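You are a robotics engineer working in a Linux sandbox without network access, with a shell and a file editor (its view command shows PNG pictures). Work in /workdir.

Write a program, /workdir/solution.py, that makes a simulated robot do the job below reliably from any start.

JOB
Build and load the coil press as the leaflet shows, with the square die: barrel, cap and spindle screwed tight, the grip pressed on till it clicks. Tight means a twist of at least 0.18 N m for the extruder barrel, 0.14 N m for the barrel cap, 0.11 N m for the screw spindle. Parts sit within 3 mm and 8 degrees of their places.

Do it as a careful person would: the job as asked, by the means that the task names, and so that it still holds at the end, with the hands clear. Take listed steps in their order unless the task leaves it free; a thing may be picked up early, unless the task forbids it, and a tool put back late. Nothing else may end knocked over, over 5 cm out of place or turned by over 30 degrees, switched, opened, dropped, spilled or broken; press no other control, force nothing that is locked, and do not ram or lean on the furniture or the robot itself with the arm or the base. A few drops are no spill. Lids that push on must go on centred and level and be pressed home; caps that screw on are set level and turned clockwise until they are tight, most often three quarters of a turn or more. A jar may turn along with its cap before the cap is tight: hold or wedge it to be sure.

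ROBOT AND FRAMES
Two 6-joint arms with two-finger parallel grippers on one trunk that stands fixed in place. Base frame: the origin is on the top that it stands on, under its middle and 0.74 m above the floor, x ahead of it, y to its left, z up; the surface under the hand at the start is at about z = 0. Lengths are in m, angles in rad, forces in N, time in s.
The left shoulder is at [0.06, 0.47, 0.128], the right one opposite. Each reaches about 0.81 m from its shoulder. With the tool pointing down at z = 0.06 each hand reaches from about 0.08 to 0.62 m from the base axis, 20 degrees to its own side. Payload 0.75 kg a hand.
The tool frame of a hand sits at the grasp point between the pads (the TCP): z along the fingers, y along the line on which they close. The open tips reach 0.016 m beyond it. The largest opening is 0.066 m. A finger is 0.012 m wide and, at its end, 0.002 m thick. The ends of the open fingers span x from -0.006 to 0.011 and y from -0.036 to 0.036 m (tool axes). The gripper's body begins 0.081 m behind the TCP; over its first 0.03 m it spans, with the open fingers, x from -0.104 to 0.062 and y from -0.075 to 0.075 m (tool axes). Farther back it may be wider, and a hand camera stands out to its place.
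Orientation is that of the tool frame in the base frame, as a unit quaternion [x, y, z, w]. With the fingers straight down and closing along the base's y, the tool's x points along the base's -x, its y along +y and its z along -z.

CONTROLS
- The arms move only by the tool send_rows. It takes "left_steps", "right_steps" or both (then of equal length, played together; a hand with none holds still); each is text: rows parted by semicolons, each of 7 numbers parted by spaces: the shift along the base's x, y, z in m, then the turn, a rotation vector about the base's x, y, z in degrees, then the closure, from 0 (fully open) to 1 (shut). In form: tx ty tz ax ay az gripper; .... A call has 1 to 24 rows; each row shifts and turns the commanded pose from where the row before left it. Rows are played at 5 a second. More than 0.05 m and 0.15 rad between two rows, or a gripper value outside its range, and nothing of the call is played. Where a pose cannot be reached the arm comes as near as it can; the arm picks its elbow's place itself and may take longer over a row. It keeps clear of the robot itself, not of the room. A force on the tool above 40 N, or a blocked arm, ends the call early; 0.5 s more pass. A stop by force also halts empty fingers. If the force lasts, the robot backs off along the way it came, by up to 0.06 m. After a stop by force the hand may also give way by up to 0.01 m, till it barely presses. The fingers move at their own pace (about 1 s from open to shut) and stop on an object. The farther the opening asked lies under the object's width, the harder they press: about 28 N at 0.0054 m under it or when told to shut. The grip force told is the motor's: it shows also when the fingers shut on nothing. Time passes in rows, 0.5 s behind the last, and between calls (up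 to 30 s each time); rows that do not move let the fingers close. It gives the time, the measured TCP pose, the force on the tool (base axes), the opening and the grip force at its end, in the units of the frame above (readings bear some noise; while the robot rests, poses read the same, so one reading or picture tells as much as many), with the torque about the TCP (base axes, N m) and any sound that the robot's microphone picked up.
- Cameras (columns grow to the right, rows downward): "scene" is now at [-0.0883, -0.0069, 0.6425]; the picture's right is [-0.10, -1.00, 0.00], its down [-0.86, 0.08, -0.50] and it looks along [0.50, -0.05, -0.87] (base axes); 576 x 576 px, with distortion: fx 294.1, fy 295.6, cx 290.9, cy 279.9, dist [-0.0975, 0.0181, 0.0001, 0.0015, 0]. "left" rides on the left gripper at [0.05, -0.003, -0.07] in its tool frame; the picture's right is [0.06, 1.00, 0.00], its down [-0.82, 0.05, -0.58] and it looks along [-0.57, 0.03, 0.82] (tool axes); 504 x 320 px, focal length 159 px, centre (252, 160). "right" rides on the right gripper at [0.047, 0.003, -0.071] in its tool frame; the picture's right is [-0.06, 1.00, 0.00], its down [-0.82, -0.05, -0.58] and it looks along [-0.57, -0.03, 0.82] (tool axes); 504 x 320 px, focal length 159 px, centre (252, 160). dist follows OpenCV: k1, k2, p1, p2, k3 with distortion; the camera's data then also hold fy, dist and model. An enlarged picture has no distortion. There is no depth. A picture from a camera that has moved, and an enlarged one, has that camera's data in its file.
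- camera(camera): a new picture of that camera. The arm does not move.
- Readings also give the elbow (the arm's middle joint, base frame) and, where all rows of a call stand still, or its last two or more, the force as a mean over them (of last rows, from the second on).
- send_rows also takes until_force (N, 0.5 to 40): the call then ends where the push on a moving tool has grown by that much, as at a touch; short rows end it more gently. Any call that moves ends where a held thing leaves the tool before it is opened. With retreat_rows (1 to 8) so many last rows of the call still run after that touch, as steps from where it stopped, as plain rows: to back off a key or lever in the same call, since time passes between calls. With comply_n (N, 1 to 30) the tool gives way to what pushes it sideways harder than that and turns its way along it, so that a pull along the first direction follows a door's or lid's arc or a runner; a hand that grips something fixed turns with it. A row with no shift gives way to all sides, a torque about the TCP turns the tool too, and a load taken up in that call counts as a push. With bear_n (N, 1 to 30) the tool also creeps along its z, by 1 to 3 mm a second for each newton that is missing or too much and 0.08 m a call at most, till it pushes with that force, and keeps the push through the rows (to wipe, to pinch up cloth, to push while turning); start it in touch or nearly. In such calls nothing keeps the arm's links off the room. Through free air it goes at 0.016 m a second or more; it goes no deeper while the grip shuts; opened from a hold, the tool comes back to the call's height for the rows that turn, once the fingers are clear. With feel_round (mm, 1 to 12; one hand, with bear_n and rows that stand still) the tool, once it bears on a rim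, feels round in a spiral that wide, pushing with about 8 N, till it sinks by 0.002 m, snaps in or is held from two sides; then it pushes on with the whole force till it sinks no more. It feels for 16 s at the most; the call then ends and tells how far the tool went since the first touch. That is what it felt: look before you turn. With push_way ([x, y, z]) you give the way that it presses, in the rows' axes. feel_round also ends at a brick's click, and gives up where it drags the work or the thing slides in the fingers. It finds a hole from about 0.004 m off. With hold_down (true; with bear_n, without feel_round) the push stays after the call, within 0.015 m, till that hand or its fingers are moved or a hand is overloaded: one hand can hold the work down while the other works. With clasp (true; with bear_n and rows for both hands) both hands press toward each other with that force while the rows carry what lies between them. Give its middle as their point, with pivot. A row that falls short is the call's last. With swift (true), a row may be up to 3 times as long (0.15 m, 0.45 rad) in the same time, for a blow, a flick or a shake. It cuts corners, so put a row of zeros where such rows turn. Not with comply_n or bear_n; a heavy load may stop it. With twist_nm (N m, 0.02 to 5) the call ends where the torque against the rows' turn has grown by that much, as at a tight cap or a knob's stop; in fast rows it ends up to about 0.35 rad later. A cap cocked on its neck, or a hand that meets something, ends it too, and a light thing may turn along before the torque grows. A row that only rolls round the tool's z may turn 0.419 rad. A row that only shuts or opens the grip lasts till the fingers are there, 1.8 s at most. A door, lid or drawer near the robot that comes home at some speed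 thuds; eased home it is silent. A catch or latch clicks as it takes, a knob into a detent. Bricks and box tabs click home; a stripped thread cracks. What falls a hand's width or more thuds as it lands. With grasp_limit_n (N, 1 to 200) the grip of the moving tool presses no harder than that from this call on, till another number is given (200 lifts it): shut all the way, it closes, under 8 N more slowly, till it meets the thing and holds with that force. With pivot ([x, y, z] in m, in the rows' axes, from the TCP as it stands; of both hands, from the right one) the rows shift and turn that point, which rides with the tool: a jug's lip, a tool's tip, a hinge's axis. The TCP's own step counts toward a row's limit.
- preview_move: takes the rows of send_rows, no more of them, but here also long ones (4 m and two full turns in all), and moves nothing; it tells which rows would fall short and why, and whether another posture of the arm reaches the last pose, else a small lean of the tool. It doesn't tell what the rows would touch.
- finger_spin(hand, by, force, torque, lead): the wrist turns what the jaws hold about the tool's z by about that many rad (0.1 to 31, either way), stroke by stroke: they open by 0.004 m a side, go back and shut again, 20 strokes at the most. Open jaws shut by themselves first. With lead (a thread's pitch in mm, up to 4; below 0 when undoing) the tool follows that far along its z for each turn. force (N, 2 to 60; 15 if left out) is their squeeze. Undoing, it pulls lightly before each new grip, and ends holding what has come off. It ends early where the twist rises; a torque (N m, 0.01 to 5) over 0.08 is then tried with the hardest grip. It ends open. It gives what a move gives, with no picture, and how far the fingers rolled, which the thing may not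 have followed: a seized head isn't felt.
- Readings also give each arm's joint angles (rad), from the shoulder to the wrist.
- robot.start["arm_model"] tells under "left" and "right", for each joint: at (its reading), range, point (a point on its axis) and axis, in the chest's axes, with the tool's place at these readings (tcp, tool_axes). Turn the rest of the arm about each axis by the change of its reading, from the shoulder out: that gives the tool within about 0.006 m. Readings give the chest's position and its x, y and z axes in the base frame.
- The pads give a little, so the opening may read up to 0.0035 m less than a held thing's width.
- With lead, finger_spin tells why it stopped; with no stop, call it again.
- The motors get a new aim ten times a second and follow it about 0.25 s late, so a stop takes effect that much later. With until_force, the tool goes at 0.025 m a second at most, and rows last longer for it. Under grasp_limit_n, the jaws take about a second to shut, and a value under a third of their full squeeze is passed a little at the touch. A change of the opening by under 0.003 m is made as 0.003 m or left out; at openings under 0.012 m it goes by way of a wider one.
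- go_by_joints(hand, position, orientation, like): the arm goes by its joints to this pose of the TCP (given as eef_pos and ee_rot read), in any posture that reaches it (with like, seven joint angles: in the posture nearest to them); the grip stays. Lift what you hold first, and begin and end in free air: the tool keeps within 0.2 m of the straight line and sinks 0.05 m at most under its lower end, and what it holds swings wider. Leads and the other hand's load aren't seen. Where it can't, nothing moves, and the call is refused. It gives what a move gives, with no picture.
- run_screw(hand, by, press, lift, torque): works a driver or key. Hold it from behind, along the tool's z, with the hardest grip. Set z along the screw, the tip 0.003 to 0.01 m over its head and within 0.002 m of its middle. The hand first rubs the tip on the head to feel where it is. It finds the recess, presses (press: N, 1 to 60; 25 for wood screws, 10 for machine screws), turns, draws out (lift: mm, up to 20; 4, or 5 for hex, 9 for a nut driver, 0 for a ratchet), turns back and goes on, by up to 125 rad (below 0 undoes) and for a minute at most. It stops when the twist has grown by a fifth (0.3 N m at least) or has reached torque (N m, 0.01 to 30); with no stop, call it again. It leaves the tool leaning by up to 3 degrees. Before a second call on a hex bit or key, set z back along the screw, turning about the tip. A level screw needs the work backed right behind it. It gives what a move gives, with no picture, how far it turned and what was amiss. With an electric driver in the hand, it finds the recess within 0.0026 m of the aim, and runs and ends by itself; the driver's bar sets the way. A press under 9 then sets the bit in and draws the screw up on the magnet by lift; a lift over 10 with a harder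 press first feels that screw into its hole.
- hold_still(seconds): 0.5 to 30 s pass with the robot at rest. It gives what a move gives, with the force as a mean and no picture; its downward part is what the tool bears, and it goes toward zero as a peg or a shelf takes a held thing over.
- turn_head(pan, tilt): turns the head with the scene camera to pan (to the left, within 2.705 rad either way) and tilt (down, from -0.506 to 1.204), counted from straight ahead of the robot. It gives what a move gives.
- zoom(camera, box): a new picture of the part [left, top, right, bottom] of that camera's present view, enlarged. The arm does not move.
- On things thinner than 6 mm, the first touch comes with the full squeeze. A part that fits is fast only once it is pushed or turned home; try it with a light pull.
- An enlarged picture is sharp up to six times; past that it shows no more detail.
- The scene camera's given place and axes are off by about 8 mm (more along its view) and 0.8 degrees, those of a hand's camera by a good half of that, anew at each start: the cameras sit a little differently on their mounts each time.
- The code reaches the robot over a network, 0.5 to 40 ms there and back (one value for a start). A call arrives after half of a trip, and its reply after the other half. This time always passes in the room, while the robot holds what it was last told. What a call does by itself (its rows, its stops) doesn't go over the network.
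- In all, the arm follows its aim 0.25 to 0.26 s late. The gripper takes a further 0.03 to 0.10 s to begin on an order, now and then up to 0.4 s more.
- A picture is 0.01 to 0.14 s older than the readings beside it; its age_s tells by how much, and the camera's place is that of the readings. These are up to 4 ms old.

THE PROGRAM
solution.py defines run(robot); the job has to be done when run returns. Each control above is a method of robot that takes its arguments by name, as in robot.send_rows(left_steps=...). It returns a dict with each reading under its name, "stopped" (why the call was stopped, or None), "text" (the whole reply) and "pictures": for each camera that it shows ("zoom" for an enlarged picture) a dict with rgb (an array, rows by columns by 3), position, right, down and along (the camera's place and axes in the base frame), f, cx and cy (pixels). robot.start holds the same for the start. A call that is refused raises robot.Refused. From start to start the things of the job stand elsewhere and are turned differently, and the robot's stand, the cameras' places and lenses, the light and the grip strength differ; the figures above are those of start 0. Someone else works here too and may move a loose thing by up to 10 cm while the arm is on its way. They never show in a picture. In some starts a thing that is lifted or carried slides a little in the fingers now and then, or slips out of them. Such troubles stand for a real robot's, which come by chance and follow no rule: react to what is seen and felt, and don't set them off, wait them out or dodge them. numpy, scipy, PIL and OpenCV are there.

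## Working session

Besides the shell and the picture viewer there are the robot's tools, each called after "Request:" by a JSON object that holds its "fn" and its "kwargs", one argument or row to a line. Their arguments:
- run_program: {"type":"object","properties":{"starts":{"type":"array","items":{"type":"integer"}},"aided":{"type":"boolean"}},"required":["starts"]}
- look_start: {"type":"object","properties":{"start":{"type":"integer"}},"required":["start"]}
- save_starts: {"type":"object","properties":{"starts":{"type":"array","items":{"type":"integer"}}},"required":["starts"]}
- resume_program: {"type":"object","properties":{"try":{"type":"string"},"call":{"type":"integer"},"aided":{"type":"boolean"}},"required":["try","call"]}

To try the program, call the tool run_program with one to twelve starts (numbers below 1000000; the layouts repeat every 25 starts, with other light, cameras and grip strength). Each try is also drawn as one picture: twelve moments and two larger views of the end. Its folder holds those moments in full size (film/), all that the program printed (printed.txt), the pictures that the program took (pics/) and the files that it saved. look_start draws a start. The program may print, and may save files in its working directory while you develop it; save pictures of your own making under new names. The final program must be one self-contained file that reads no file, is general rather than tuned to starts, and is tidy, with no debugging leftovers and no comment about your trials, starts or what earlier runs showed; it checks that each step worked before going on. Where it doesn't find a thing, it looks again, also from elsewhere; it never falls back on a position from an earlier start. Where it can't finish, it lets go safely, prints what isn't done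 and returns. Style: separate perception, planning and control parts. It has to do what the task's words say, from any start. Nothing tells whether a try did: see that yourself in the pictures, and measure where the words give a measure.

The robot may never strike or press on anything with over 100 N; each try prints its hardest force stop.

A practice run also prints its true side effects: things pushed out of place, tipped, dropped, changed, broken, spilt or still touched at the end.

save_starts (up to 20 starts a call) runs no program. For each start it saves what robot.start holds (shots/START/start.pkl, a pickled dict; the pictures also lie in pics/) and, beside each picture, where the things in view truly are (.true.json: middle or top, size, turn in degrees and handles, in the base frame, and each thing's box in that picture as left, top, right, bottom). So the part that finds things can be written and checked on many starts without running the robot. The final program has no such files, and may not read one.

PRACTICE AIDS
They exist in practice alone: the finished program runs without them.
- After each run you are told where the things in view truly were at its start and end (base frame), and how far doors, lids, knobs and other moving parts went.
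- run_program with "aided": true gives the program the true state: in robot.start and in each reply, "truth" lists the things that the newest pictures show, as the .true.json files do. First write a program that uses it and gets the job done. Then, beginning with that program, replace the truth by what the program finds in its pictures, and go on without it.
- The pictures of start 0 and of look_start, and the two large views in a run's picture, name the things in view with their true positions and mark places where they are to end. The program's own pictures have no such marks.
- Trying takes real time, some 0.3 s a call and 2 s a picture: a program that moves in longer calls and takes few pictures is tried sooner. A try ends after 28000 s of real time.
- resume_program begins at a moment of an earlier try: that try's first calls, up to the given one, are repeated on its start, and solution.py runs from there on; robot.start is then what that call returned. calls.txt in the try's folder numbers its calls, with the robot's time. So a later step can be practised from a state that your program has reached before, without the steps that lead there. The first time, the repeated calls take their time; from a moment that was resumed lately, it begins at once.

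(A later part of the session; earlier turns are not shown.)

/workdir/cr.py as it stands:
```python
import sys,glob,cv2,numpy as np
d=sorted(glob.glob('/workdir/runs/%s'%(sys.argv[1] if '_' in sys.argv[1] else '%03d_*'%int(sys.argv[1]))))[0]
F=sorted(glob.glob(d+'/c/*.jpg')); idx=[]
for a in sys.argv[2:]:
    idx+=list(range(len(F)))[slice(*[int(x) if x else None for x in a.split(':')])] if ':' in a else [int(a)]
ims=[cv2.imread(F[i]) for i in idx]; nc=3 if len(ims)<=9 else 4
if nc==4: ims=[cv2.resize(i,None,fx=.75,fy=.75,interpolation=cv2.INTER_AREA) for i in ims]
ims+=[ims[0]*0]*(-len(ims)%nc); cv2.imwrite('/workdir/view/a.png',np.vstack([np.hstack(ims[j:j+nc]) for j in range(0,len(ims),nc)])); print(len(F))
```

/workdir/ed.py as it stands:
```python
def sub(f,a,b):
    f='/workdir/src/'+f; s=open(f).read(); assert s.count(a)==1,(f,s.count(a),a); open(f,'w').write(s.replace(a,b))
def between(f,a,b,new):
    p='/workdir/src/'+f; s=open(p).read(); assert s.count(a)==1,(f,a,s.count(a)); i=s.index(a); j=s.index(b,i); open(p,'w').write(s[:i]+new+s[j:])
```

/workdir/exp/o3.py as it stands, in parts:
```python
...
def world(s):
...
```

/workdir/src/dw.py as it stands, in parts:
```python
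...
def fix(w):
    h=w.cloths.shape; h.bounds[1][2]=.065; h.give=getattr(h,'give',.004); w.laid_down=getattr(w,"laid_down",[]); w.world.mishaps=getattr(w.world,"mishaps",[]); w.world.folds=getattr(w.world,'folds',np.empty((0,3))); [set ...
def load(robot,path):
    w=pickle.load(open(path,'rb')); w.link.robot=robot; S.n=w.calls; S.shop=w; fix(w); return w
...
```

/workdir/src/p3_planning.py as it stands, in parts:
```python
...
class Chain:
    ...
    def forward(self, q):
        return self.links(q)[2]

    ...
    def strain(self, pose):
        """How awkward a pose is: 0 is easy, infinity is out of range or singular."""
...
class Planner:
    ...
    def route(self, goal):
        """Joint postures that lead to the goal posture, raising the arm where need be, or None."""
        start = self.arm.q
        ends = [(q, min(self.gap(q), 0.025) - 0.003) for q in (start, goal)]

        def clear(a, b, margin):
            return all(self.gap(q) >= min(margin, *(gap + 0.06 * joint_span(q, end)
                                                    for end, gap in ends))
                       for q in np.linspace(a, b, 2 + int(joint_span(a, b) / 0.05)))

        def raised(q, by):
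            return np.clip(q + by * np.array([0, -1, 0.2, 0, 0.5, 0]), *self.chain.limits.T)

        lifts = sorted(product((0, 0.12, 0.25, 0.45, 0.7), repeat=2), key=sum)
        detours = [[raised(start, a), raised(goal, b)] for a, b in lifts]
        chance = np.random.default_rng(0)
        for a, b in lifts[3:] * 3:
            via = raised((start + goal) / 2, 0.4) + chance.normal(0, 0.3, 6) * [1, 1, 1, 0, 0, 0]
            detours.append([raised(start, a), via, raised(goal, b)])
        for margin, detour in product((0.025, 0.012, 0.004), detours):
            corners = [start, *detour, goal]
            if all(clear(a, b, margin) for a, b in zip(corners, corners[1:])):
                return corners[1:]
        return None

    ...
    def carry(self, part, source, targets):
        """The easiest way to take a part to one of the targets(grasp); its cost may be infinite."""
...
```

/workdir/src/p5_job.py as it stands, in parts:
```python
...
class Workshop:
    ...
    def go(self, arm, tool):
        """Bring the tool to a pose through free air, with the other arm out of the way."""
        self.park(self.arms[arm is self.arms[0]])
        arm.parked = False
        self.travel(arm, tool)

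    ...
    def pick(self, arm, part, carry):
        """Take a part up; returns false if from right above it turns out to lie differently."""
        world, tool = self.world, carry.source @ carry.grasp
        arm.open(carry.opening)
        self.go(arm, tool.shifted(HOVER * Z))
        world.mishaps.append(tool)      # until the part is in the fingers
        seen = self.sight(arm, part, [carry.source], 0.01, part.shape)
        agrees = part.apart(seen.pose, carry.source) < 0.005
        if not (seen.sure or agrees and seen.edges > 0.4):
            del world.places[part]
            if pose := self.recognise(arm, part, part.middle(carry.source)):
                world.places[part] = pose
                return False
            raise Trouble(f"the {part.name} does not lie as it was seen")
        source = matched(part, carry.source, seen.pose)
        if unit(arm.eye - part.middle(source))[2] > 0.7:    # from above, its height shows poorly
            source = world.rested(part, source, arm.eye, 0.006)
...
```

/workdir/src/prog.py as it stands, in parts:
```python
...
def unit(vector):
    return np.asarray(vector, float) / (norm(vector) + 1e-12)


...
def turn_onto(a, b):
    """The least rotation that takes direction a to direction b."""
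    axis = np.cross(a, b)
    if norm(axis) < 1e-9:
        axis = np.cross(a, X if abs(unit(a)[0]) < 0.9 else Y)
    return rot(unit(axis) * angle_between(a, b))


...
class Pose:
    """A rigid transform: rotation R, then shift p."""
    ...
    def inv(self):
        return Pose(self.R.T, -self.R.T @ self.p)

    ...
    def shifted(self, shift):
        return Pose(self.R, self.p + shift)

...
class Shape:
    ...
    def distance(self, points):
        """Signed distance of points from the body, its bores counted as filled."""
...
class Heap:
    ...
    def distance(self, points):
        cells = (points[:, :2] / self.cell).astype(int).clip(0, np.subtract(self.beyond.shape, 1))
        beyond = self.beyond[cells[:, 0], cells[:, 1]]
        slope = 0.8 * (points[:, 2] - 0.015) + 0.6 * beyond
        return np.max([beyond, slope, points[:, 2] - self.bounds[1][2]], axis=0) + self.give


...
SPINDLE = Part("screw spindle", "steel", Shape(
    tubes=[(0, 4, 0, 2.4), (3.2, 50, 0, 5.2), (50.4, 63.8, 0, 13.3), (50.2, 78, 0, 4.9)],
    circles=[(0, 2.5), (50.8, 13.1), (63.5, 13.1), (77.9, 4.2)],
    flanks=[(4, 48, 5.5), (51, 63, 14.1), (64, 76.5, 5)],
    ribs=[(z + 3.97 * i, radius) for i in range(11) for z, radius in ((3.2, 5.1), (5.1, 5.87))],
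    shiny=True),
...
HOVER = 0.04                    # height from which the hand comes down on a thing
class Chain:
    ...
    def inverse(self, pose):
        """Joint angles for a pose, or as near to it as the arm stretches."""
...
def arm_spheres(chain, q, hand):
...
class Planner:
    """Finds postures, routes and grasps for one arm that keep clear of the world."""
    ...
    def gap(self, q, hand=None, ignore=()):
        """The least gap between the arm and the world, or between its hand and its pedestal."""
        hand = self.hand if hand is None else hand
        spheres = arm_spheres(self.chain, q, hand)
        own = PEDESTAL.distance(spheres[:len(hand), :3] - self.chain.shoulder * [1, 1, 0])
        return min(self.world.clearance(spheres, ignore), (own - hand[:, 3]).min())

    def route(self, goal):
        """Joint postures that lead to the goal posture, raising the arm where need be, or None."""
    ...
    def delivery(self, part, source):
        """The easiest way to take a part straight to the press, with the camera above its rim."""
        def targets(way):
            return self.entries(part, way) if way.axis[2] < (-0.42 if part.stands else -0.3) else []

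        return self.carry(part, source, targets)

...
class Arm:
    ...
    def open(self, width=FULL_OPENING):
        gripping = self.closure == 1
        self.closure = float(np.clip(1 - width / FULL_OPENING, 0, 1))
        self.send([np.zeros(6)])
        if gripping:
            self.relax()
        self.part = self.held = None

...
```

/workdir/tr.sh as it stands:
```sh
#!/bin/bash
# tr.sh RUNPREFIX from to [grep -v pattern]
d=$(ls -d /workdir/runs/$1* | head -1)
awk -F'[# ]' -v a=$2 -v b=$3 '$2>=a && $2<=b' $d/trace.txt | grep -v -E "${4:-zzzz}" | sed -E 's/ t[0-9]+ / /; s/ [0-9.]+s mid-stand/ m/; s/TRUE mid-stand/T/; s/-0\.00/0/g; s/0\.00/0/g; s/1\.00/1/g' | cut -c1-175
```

```bash
cd /workdir; cat src/off.py | head -40; cat > exp/s20.py <<'E'
import sys; sys.path.insert(0,'/workdir/src')
import os; os.chdir('/tmp')
from dw import *
d='/workdir/runs/071_start1023/'
w=pickle.load(open(d+'ck_7.pkl','rb')); fix(w)
_,log=pickle.load(open(d+'log.pkl','rb'))
arm=w.arms[1]
ax=unit(np.array([.04,-.99,.15]))
w.world.places[SPINDLE]=Pose(turn_onto(Z,ax),np.array([405.4,91.1,19.0])/1000)
for n in (533,535,536,537,538):
    r=log[n][2]
    if 'right_eef_pos' not in r: continue
    w.link.now=r
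    if n==535 or n==533: arm.open=None
    pl=Planner(w.world,arm); c=pl.delivery(SPINDLE,w.world.places[SPINDLE])
    goal=arm.chain.inverse((c.source@c.grasp).shifted(HOVER*Z))
    print(n,log[n][0],'q',np.round(arm.q,2),'goal',np.round(goal,2),'gaps %.3f %.3f'%(pl.gap(arm.q),pl.gap(goal)),'op',arm.opening, pl.route(goal) is not None)
    for name,q in (('start',arm.q),('goal',goal)):
        sp=arm_spheres(arm.chain,q,pl.hand)
        print('   ',name,{t.name[-8:]:round(1000*float((t.shape.distance(P.inv(sp[:,:3]))-sp[:,3]).min())) for t,P in w.world.places.items() if (t.shape.distance(P.inv(sp[:,:3]))-sp[:,3]).min()<.04})
    print('   line',[round(1000*pl.gap(q)) for q in np.linspace(arm.q,goal,12)])
    for by in (.12,.25,.45,.7):
        print('   up',by,[round(1000*pl.gap(q)) for q in np.linspace(goal,goal+by*np.array([0,-1,.2,0,.5,0]),6)],[round(1000*pl.gap(q)) for q in np.linspace(arm.q,arm.q+by*np.array([0,-1,.2,0,.5,0]),6)])
E
OMP_NUM_THREADS=1 python exp/s20.py
```

```text
"""Offline replay of saved views."""
from dw import *
def rundir(p): return sorted(glob.glob('/workdir/runs/%s*'%p))[0]
def getview(run,i):
    d=pickle.load(open(rundir(run)+'/v/%03d.pkl'%i,'rb')); rgb=cv2.imdecode(d['jpg'],1)
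    v=View(dict(rgb=rgb,f=d['f'],cx=d['centre'][0]+.5,cy=d['centre'][1]+.5),d['pose']); v.free=np.unpackbits(d['free'])[:v.free.size].reshape(v.free.shape)
    return v,d
def picview(f):
    j=json.load(open(f[:-4]+'.json')); j['rgb']=cv2.imread(f)[:,:,::-1].copy(); return j
533 send_rows q [0.96 0.41 1.59 0.03 0.53 2.51] goal [0.84 0.66 1.17 0.43 0.97 2.19] gaps 0.033 0.002 op 0.0661 False
    start {'leaflet': 33}
    goal {'stand': 40, ' spindle': 32, 'uare die': 36, 'r barrel': 3, 'lay plug': 14, 'r piston': 8, 'rrel cap': 2}
   line [33, 36, 34, 29, 26, 23, 18, 13, 8, 4, 1, 2]
   up 0.12 [2, -1, -1, 5, 10, 11] [33, 36, 41, 46, 48, 52]
   up 0.25 [2, -1, 10, 20, 41, 63] [33, 41, 49, 57, 63, 71]
   up 0.45 [2, 10, 32, 72, 92, 100] [33, 48, 61, 73, 83, 92]
   up 0.7 [2, 16, 76, 100, 100, 100] [33, 56, 74, 89, 99, 100]
535 send_rows q [0.96 0.42 1.58 0.02 0.53 2.51] goal [0.84 0.66 1.17 0.43 0.97 2.19] gaps 0.038 0.002 op 0.0429 False
    start {'leaflet': 38}
    goal {'stand': 40, ' spindle': 25, 'uare die': 36, 'r barrel': 3, 'lay plug': 14, 'r piston': 8, 'rrel cap': 2}
   line [38, 38, 33, 29, 25, 23, 18, 12, 8, 4, 1, 2]
   up 0.12 [2, -1, -1, 5, 10, 11] [38, 43, 47, 50, 54, 58]
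   up 0.25 [2, -1, 10, 20, 41, 63] [38, 47, 55, 62, 69, 75]
   up 0.45 [2, 10, 32, 72, 92, 100] [38, 53, 66, 77, 87, 95]
   up 0.7 [2, 16, 76, 100, 100, 100] [38, 61, 78, 93, 100, 100]
536 send_rows q [0.94 0.36 1.63 0.04 0.56 2.47] goal [0.84 0.66 1.17 0.43 0.97 2.19] gaps 0.045 0.002 op 0.0429 False
    start {}
    goal {'stand': 40, ' spindle': 25, 'uare die': 36, 'r barrel': 3, 'lay plug': 14, 'r piston': 8, 'rrel cap': 2}
   line [45, 39, 33, 27, 22, 18, 16, 12, 7, 2, 0, 2]
   up 0.12 [2, -1, -1, 5, 10, 11] [45, 47, 52, 57, 62, 66]
   up 0.25 [2, -1, 10, 20, 41, 63] [45, 52, 62, 71, 77, 82]
   up 0.45 [2, 10, 32, 72, 92, 100] [45, 61, 75, 84, 92, 98]
   up 0.7 [2, 16, 76, 100, 100, 100] [45, 69, 86, 97, 100, 100]
537 send_rows q [0.93 0.3  1.67 0.06 0.57 2.45] goal [0.84 0.66 1.17 0.43 0.97 2.19] gaps 0.052 0.002 op 0.0429 False
    start {}
    goal {'stand': 40, ' spindle': 25, 'uare die': 36, 'r barrel': 3, 'lay plug': 14, 'r piston': 8, 'rrel cap': 2}
   line [52, 44, 37, 30, 24, 18, 13, 11, 7, 2, -1, 2]
   up 0.12 [2, -1, -1, 5, 10, 11] [52, 54, 57, 61, 67, 73]
   up 0.25 [2, -1, 10, 20, 41, 63] [52, 57, 68, 78, 82, 88]
   up 0.45 [2, 10, 32, 72, 92, 100] [52, 65, 81, 89, 96, 100]
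   up 0.7 [2, 16, 76, 100, 100, 100] [52, 76, 90, 99, 100, 100]
538 send_rows q [0.93 0.22 1.74 0.05 0.58 2.46] goal [0.84 0.66 1.17 0.43 0.97 2.19] gaps 0.057 0.002 op 0.0429 False
    start {}
    goal {'stand': 40, ' spindle': 25, 'uare die': 36, 'r barrel': 3, 'lay plug': 14, 'r piston': 8, 'rrel cap': 2}
   line [57, 58, 53, 43, 34, 26, 19, 14, 10, 4, 0, 2]
   up 0.12 [2, -1, -1, 5, 10, 11] [57, 60, 63, 65, 68, 71]
   up 0.25 [2, -1, 10, 20, 41, 63] [57, 63, 69, 74, 78, 82]
   up 0.45 [2, 10, 32, 72, 92, 100] [57, 68, 76, 83, 89, 93]
   up 0.7 [2, 16, 76, 100, 100, 100] [57, 73, 84, 92, 95, 94]
```

```bash
cd /workdir; cat > /tmp/e.py <<'E'
from ed import *
sub('p3_planning.py','''        lifts = sorted(product((0, 0.12, 0.25, 0.45, 0.7), repeat=2), key=sum)
        detours = [[raised(start, a), raised(goal, b)] for a, b in lifts]
''','''        def above(q):
            tool = self.chain.forward(q).shifted(HOVER * Z)
            return self.chain.inverse(tool) if self.chain.strain(tool) < np.inf else q

        lifts = sorted(product((0, 0.12, 0.25, 0.45, 0.7), repeat=2), key=sum)
        detours = [[raised(start, a), raised(goal, b)] for a, b in lifts]
        first, last = above(start), above(goal)
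        detours += [[first, raised(first, a), raised(last, b), last] for a, b in lifts]
''')
sub('p5_job.py','''        arm.open(carry.opening)
        self.go(arm, tool.shifted(HOVER * Z))
        world.mishaps.append(tool)      # until the part is in the fingers
''','''        world.mishaps.append(tool)      # until the part is in the fingers
        arm.open(carry.opening)
        self.go(arm, tool.shifted(HOVER * Z))
''')
E
PYTHONPATH=. python /tmp/e.py; python build.py; OMP_NUM_THREADS=1 python exp/s20.py | grep gaps;  ./tr.sh 071_start1023 687 770 | grep -v "place \|foot\|delivery" | cut -c1-160
```

```text
533 send_rows q [0.96 0.41 1.59 0.03 0.53 2.51] goal [0.84 0.66 1.17 0.43 0.97 2.19] gaps 0.033 0.002 op 0.0661 False
535 send_rows q [0.96 0.42 1.58 0.02 0.53 2.51] goal [0.84 0.66 1.17 0.43 0.97 2.19] gaps 0.038 0.002 op 0.0429 False
536 send_rows q [0.94 0.36 1.63 0.04 0.56 2.47] goal [0.84 0.66 1.17 0.43 0.97 2.19] gaps 0.045 0.002 op 0.0429 False
537 send_rows q [0.93 0.3  1.67 0.06 0.57 2.45] goal [0.84 0.66 1.17 0.43 0.97 2.19] gaps 0.052 0.002 op 0.0429 False
538 send_rows q [0.93 0.22 1.74 0.05 0.58 2.46] goal [0.84 0.66 1.17 0.43 0.97 2.19] gaps 0.057 0.002 op 0.0429 False
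#687 >> The screw spindle is in place.
#687 checkpoint 8 call 687
#687 ===== black hand grip wall 2955
#693  c112 l ck hand grip [601.9 283.4 15.6](-0.42 -0.48 0.77) e0.74 c0.98 s0.73 d [-8.3 -4.2 11.1] m [90.4 374.1 10.3] T [90.0 374.0 7.0] y-169 t21
#694  c113 l ck hand grip [592.4 272.8 16.5](0 0 1) e0.41 c0.98 s0.38 d [-5.2 -5.9 3.2] m [85.2 368.2 13.5] T [90.0 374.0 7.0] y-169 t21
#697  c114 l ck hand grip [599.6 276.2 20.6](-0.35 0.17 0.92) e0.76 c0.92 s0.71 d [1.4 -0.1 -4.4] m [88.9 373.2 16.8] T [90.0 374.0 7.0] y-169 t21
#698  c115 l ck hand grip [594.1 278.7 19.9](0 0 1) e0.48 c0.89 s0.41 d [-2.1 0.9 0.1] m [86.9 374.1 16.9] T [90.0 374.0 7.0] y-169 t21
#699  c116 l ck hand grip [594.8 277.4 42.2](0.32 -0.21 -0.92) e0.10 c1 s0.10 d [1.8 -2.6 3.2] m [90.7 370.7 20.0] T [90.0 374.0 7.0] y-169 t21
#699   ferry left 1.8 s cost 2.0
#699 PICK l black hand grip cost 2.0 lean 15 tool [ 0.56 -0.25 -0.79] -> [406.4 28.9 12.0](0 0 1)
#703  c117 l ck hand grip [591.4 277.5 13.8](-0.24 0.35 0.90) e0.56 c1 s0.47 d [-7.2 3.2 -7.0] m [81.7 376.4 9.8] T [90.0 374.0 7.0] y-169 t21
#713 shut 200 op 19.4 F 33
#715 >> Trouble: the fingers missed the black hand grip.
#718  c118 l ck hand grip [574.5 252.7 30.4](0.04 0.99 -0.13) e0.36 c0.15 s0.09 d [-14.1 -18.3 6.3] m [67.6 358.1 16.2] T [-12.0 418.0 16.0] y-22 t90
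#719  c119 l ck hand grip [574.5 251.9 32.4](0 0.98 -0.17) e0.45 c0.14 s0.09 d [-8.2 -21.3 -3.9] m [67.2 357.2 17.7] T [-12.0 418.0 16.0] y-22 t90
#720  c120 l ck hand grip [594.0 251.7 3.8](-0.31 -0.20 0.93) e0.25 c0.15 s0.09 d [-4.4 -29.3 2.0] m [83.6 345.1 0.1] T [-12.0 418.0 16.0] y-22 t90
#722  c121 l ck hand grip [570.7 260.9 -18.8](0.01 0.99 -0.11) e0.61 c0.17 s0.12 d [-18.1 -10.1 -42.7] m [63.7 366.3 -32.9] T [-12.0 418.0 16.0] y-22 t90
#723  c122 l ck hand grip [566.7 267.5 23.9](0.02 1 -0.09) e0.66 c0.11 s0.11 d [-16.3 -3.4 -12.0] m [59.6 372.9 10.0] T [-12.0 418.0 16.0] y-22 t90
#724  c123 l ck hand grip [596.1 243.3 -3.0](-0.02 1 -0.05) e0.43 c0.15 s0.10 d [1.2 -27.8 -14.2] m [88.7 348.7 -16.6] T [-12.0 418.0 16.0] y-22 t90
#724 >> Trouble: the black hand grip is not where it was seen.
#724 SEARCH black hand grip
#732 survey 8.3s
#735  c124 l ck hand grip [489.7 309.3 27.1](0.41 0.91 -0.04) e0.88 c0.91 s0.78 d [0.5 -5.8 -2.9] m [-13.4 413.9 13.8] T [-12.0 418.0 16.0] y-22 t90
#738  c125 l ck hand grip [482.5 309.6 27.9](0.39 0.92 -0.03) e0.68 c0.95 s0.67 d [-7.4 0.4 0.9] m [-20.8 414.2 14.6] T [-12.0 418.0 16.0] y-22 t90
#739  c126 l ck hand grip [483.0 310.0 27.2](0.40 0.92 -0.04) e0.70 c0.94 s0.69 d [0.7 5.7 -10.2] m [-20.3 414.5 13.9] T [-12.0 418.0 16.0] y-22 t90
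#740  c127 l ck hand grip [481.5 308.9 29.6](0.41 0.91 -0.05) e0.93 c1 s0.92 d [-1.4 -1.1 2.3] m [-21.6 413.5 16.2] T [-12.0 418.0 16.0] y-22 t90
#741  c128 folds 1198 near 1.3
#741   ferry left 5.7 s cost 5.1
#741 snag 8.1 pinch z 12.9 op 0.066
#741 PICK l black hand grip cost 5.1 lean 56 tool [-0.23 -0.54 -0.81] -> [446.1 49.6 12.0](0 0 1)
#745  c129 l ck hand grip [493.2 310.5 30.1](0.39 0.92 -0.02) e0.75 c1 s0.55 d [10.1 0.6 3.0] m [-10.2 415.1 16.9] T [-12.0 418.0 16.0] y-22 t90
#748 shut 200 op 54.7 F 33
#750  c130 l ck hand grip [493.9 312.0 71.9](0.39 0.92 -0.04) e0.61 c1 s0.48 d [1.7 0.5 3.7] m [-9.4 416.6 58.5] T [-12.0 418.0 54.0] y-22 t89
#750 held [17.0 0.2 13.3](-0.84 -0.01 -0.55) op 0.0547
#750 picked held [17.0 0.2 13.3](-0.84 -0.01 -0.55) op 0.0547
#750 LAY l black hand grip [446.1 49.6 12.0](0 0 1)
#753  c131 l ck hand grip [445.8 56.2 53.2](-0.01 -0.02 1) e0.66 c1 s0.48 d [-0.1 0.0 -0.1] m [-61.5 151.3 50.2] T [-66.0 146.0 49.0] y152 t1
#753 held [17.0 0.0 13.4](-0.84 -0.01 -0.55) op 0.0547
#764  c132 r ck hand grip [440.8 41.0 16.2](0.01 -0.02 1) e0.79 c0.91 s0.71 d [-6.5 -7.5 1.8] m [-66.3 136.3 13.2] T [-65.0 137.0 10.0] y152 t0
#765  c133 r ck hand grip [442.1 47.6 39.2](-0.02 -0.01 -1) e0.07 c1 s0.07 d [0.6 5.2 5.2] m [-65.4 142.9 16.2] T [-65.0 137.0 10.0] y152 t0
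#765 PICK r black hand grip cost 0.7 lean 40 tool [ 0.56  0.32 -0.77] -> [507.2 -95.4 233.0](0 0 1)
#769  c134 r ck hand grip [439.8 41.8 15.0](0 0 1) e0.75 c1 s0.74 d [-1.5 -0.5 1.0] m [-67.4 137.2 12.1] T [-65.0 137.0 10.0] y152 t0
```

```bash
cd /workdir; ./tr.sh 071_start1030 148 417 | grep -v "place \|foot\|delivery\|on press" | cut -c1-140 | awk '/stroke/{s=s" "$6; next} {if(s!=""){print "   strokes Mz"s; s=""}; print}' | head -50; ./tr.sh 071_start1030 148 417 | grep stroke | head -3;  ./tr.sh 071_start1029 132 367 | grep stroke | head -3
```

```text
#148  c33 r square die [548.1 -44.9 77.3](0 0 1) e0.82 c1 s0.82 d [-0.8 -0.0 0.3] m [-0.8 -0.0 69.8] T [-1.0 0.0 70.0] y-176 t0
#148 >> The square die is in place.
#148 checkpoint 2 call 148
#148 ===== extruder barrel wall 605
#151  c34 r ruder barrel [441.0 -357.4 41.1](-0.75 0.65 -0.11) e0.81 c0.98 s0.79 d [-2.3 9.3 -1.1] m [-143.8 -281.8 23.9] T [-136.0 -286.0 2
#151   ferry right 19.7 s cost 2.6
#151 PICK r extruder barrel cost 2.6 lean 90 tool [ 0.08 -0.07 -0.99] -> [429.7 -204.0 38.8](0.50 -0.87 0)
#155  c35 r ruder barrel [441.7 -357.8 41.8](-0.75 0.65 -0.12) e0.80 c1 s0.79 d [0.7 -0.5 0.3] m [-143.1 -282.3 24.2] T [-136.0 -286.0 23.0]
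#165 shut 200 op 40.0 F 32
#167  c36 r ruder barrel [438.0 -357.5 80.0](-0.76 0.64 -0.11) e0.70 c1 s0.67 d [0.9 1.5 -0.2] m [-147.1 -282.2 63.0] T [-140.0 -286.0 62.0]
#167 held [49.4 -0.0 12.0](-1 0 -0.01) op 0.04
#167 picked held [49.4 -0.0 12.0](-1 0 -0.01) op 0.04
#167 LAY r extruder barrel [429.7 -204.0 38.8](0.50 -0.87 0)
#170  c37 r ruder barrel [430.6 -205.8 80.4](0.50 -0.87 -0.01) e0.62 c1 s0.58 d [-0.1 0.3 -0.1] m [-94.5 -202.0 67.9] T [-89.0 -206.0 68.0] 
#170 held [49.7 0.0 11.6](-1 0 0) op 0.04
#177  c38 r ruder barrel [429.9 -206.1 41.2](0.50 -0.86 -0.09) e0.80 c0.99 s0.80 d [0.6 -2.8 -2.0] m [-95.4 -202.1 25.0] T [-90.0 -206.0 24.
#177 PICK r extruder barrel cost 1.5 lean 52 tool [-0.34  0.59 -0.73] -> [548.9 -44.9 80.0](0 0 1)
#180  c39 r ruder barrel [430.9 -206.9 40.2](0.50 -0.86 -0.08) e0.81 c1 s0.79 d [0.9 -0.9 -0.7] m [-94.4 -203.0 24.3] T [-90.0 -206.0 24.0] 
#185 shut 200 op 40.0 F 32
#187  c40 r ruder barrel [430.9 -205.7 77.3](0.50 -0.86 -0.07) e0.83 c1 s0.79 d [0.3 0.3 0.3] m [-94.2 -201.7 62.1] T [-89.0 -204.0 61.0] y-
#187 held [41.8 -0.1 42.8](-0.78 0 -0.63) op 0.04
#187 picked held [41.8 -0.1 42.8](-0.78 0 -0.63) op 0.04
#190  c41 r stand [549.0 -44.7 11.9](0 0 1) e0.74 c1 s0.64 d [0.2 0.1 -0.1] 0.6s
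#192  c42 r ruder barrel [552.4 -45.1 104.8](-0.01 -0.01 1) e0.80 c1 s0.75 d [-0.1 -0.0 0.0] m [2.7 -0.5 140.4] T [3.0 0.0 140.0] y-88 t1
#192 held [41.8 -0.0 42.8](-0.78 0 -0.63) op 0.04
#192 LEAD r extruder barrel lean 51 stretch 0.88 [0.0 0.0]
#200 led in 1 [-1.0 0.8 62.5] tilt 0.01 F [-11. -16.   3.] op 40.3
#201  c43 r ruder barrel [547.4 -44.6 74.0](0.01 0 1) e0.86 c1 s0.81 d [-0.2 -0.1 -0.4] m [-1.3 0.3 109.6] T [0.0 0.0 110.0] y-146 t0
#207  c44 r ruder barrel [548.1 -45.2 74.0](0 0 1) e0.90 c1 s0.91 d [-1.0 -0.1 -0.0] m [-1.0 -0.1 109.6] T [0.0 0.0 110.0] y-146 t0
   strokes Mz Mz Mz Mz Mz
#230  c45 r ruder barrel [548.1 -45.3 73.2](0 0 1) e0.91 c1 s0.92 d [-0.3 -0.2 0.4] m [-0.3 -0.2 108.8] T [0.0 0.0 109.0] y101 t0
   strokes Mz Mz Mz Mz Mz
#254  c46 r ruder barrel [547.7 -45.3 72.3](0 0 1) e0.90 c1 s0.91 d [-0.5 -0.0 0.3] m [-0.5 -0.0 107.9] T [0.0 0.0 108.0] y-19 t0
   strokes Mz Mz Mz Mz Mz
#278  c47 r ruder barrel [547.8 -45.1 71.1](0 0 1) e0.89 c1 s0.89 d [-0.0 0.2 -0.1] m [-0.0 0.2 106.7] T [0.0 0.0 107.0] y-139 t0
   strokes Mz Mz Mz Mz Mz
#301  c48 r ruder barrel [547.6 -45.2 70.2](0 0 1) e0.90 c1 s0.90 d [-0.1 -0.0 0.3] m [-0.1 -0.0 105.8] T [0.0 0.0 106.0] y101 t0
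   strokes Mz Mz Mz Mz Mz
#326  c49 r ruder barrel [547.5 -45.5 69.3](0 0 1) e0.89 c1 s0.90 d [-0.2 -0.2 0.3] m [-0.2 -0.2 105.0] T [0.0 0.0 105.0] y-19 t0
   strokes Mz Mz Mz Mz Mz
#351  c50 r ruder barrel [547.5 -45.5 68.1](0 0 1) e0.90 c1 s0.91 d [-0.1 -0.1 -0.1] m [-0.1 -0.1 103.8] T [0.0 0.0 104.0] y-139 t0
   strokes Mz Mz Mz Mz Mz
#375  c51 r ruder barrel [547.3 -45.6 67.1](0 0 1) e0.89 c1 s0.89 d [-0.2 -0.2 0.1] m [-0.2 -0.2 102.7] T [0.0 0.0 103.0] y100 t0
   strokes Mz Mz Mz Mz Mz
#401  c52 r ruder barrel [547.6 -45.6 67.0](0 0 1) e0.90 c1 s0.91 d [0.2 -0.1 0.6] m [0.2 -0.1 102.6] T [0.0 0.0 102.0] y80 t0
#406 STOP stopped in row 3 (right hand): the torque grew by the amount asked; the commanded pose is now the measured one
   strokes Mz Mz
#412 STOP stopped in row 3 (right hand): the torque grew by the amount asked; the commanded pose is now the measured one
   strokes Mz Mz
#415  c53 r ruder barrel [547.2 -45.5 66.8](0 0 1) e0.89 c1 s0.79 d [-0.3 -0.0 0.5] m [-0.3 -0.0 102.5] T [0.0 0.0 102.0] y81 t0
#212 stroke 34 deg v0 Mz 0.14 op 40.3 F16 
#217 stroke 34 deg v0 Mz 0.19 op 40.3 F15 
#224 stroke 34 deg v0 Mz 0.22 op 40.3 F16 
#189 stroke 34 deg v0 Mz 0.16 op 40.5 F16 
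#194 stroke 34 deg v0 Mz 0.16 op 40.5 F16 
#200 stroke 34 deg v0 Mz 0.15 op 40.5 F16 
```

```bash
cd /workdir; cat >> exp/s20.py <<'E'
T=(c.source@c.grasp)
print([round(1000*pl.gap(arm.chain.inverse(T.shifted(h*Z))),1) for h in np.arange(0,.15,.01)])
w.world.mishaps.append(T); c=Planner(w.world,arm).delivery(SPINDLE,w.world.places[SPINDLE]); T=(c.source@c.grasp)
print(c.cost,[round(1000*pl.gap(arm.chain.inverse(T.shifted(h*Z))),1) for h in np.arange(0,.15,.01)], pl.route(arm.chain.inverse(T.shifted(HOVER*Z))) is not None)
E
OMP_NUM_THREADS=1 python exp/s20.py | tail -2; python cr.py 071_start1023 112 114 117 118 127 128 129 130 131
```

```text
[3.4, 3.4, 3.4, 3.4, 2.1, -1.9, -1.9, 0.2, 9.8, 9.8, 11.5, 18.2, 26.8, 36.0, 45.6]
1.6886629243489926 [3.4, 3.4, 3.4, 3.4, 2.1, -1.9, -1.9, 0.2, 9.8, 9.8, 11.5, 18.2, 26.8, 36.0, 45.6] False
140
```

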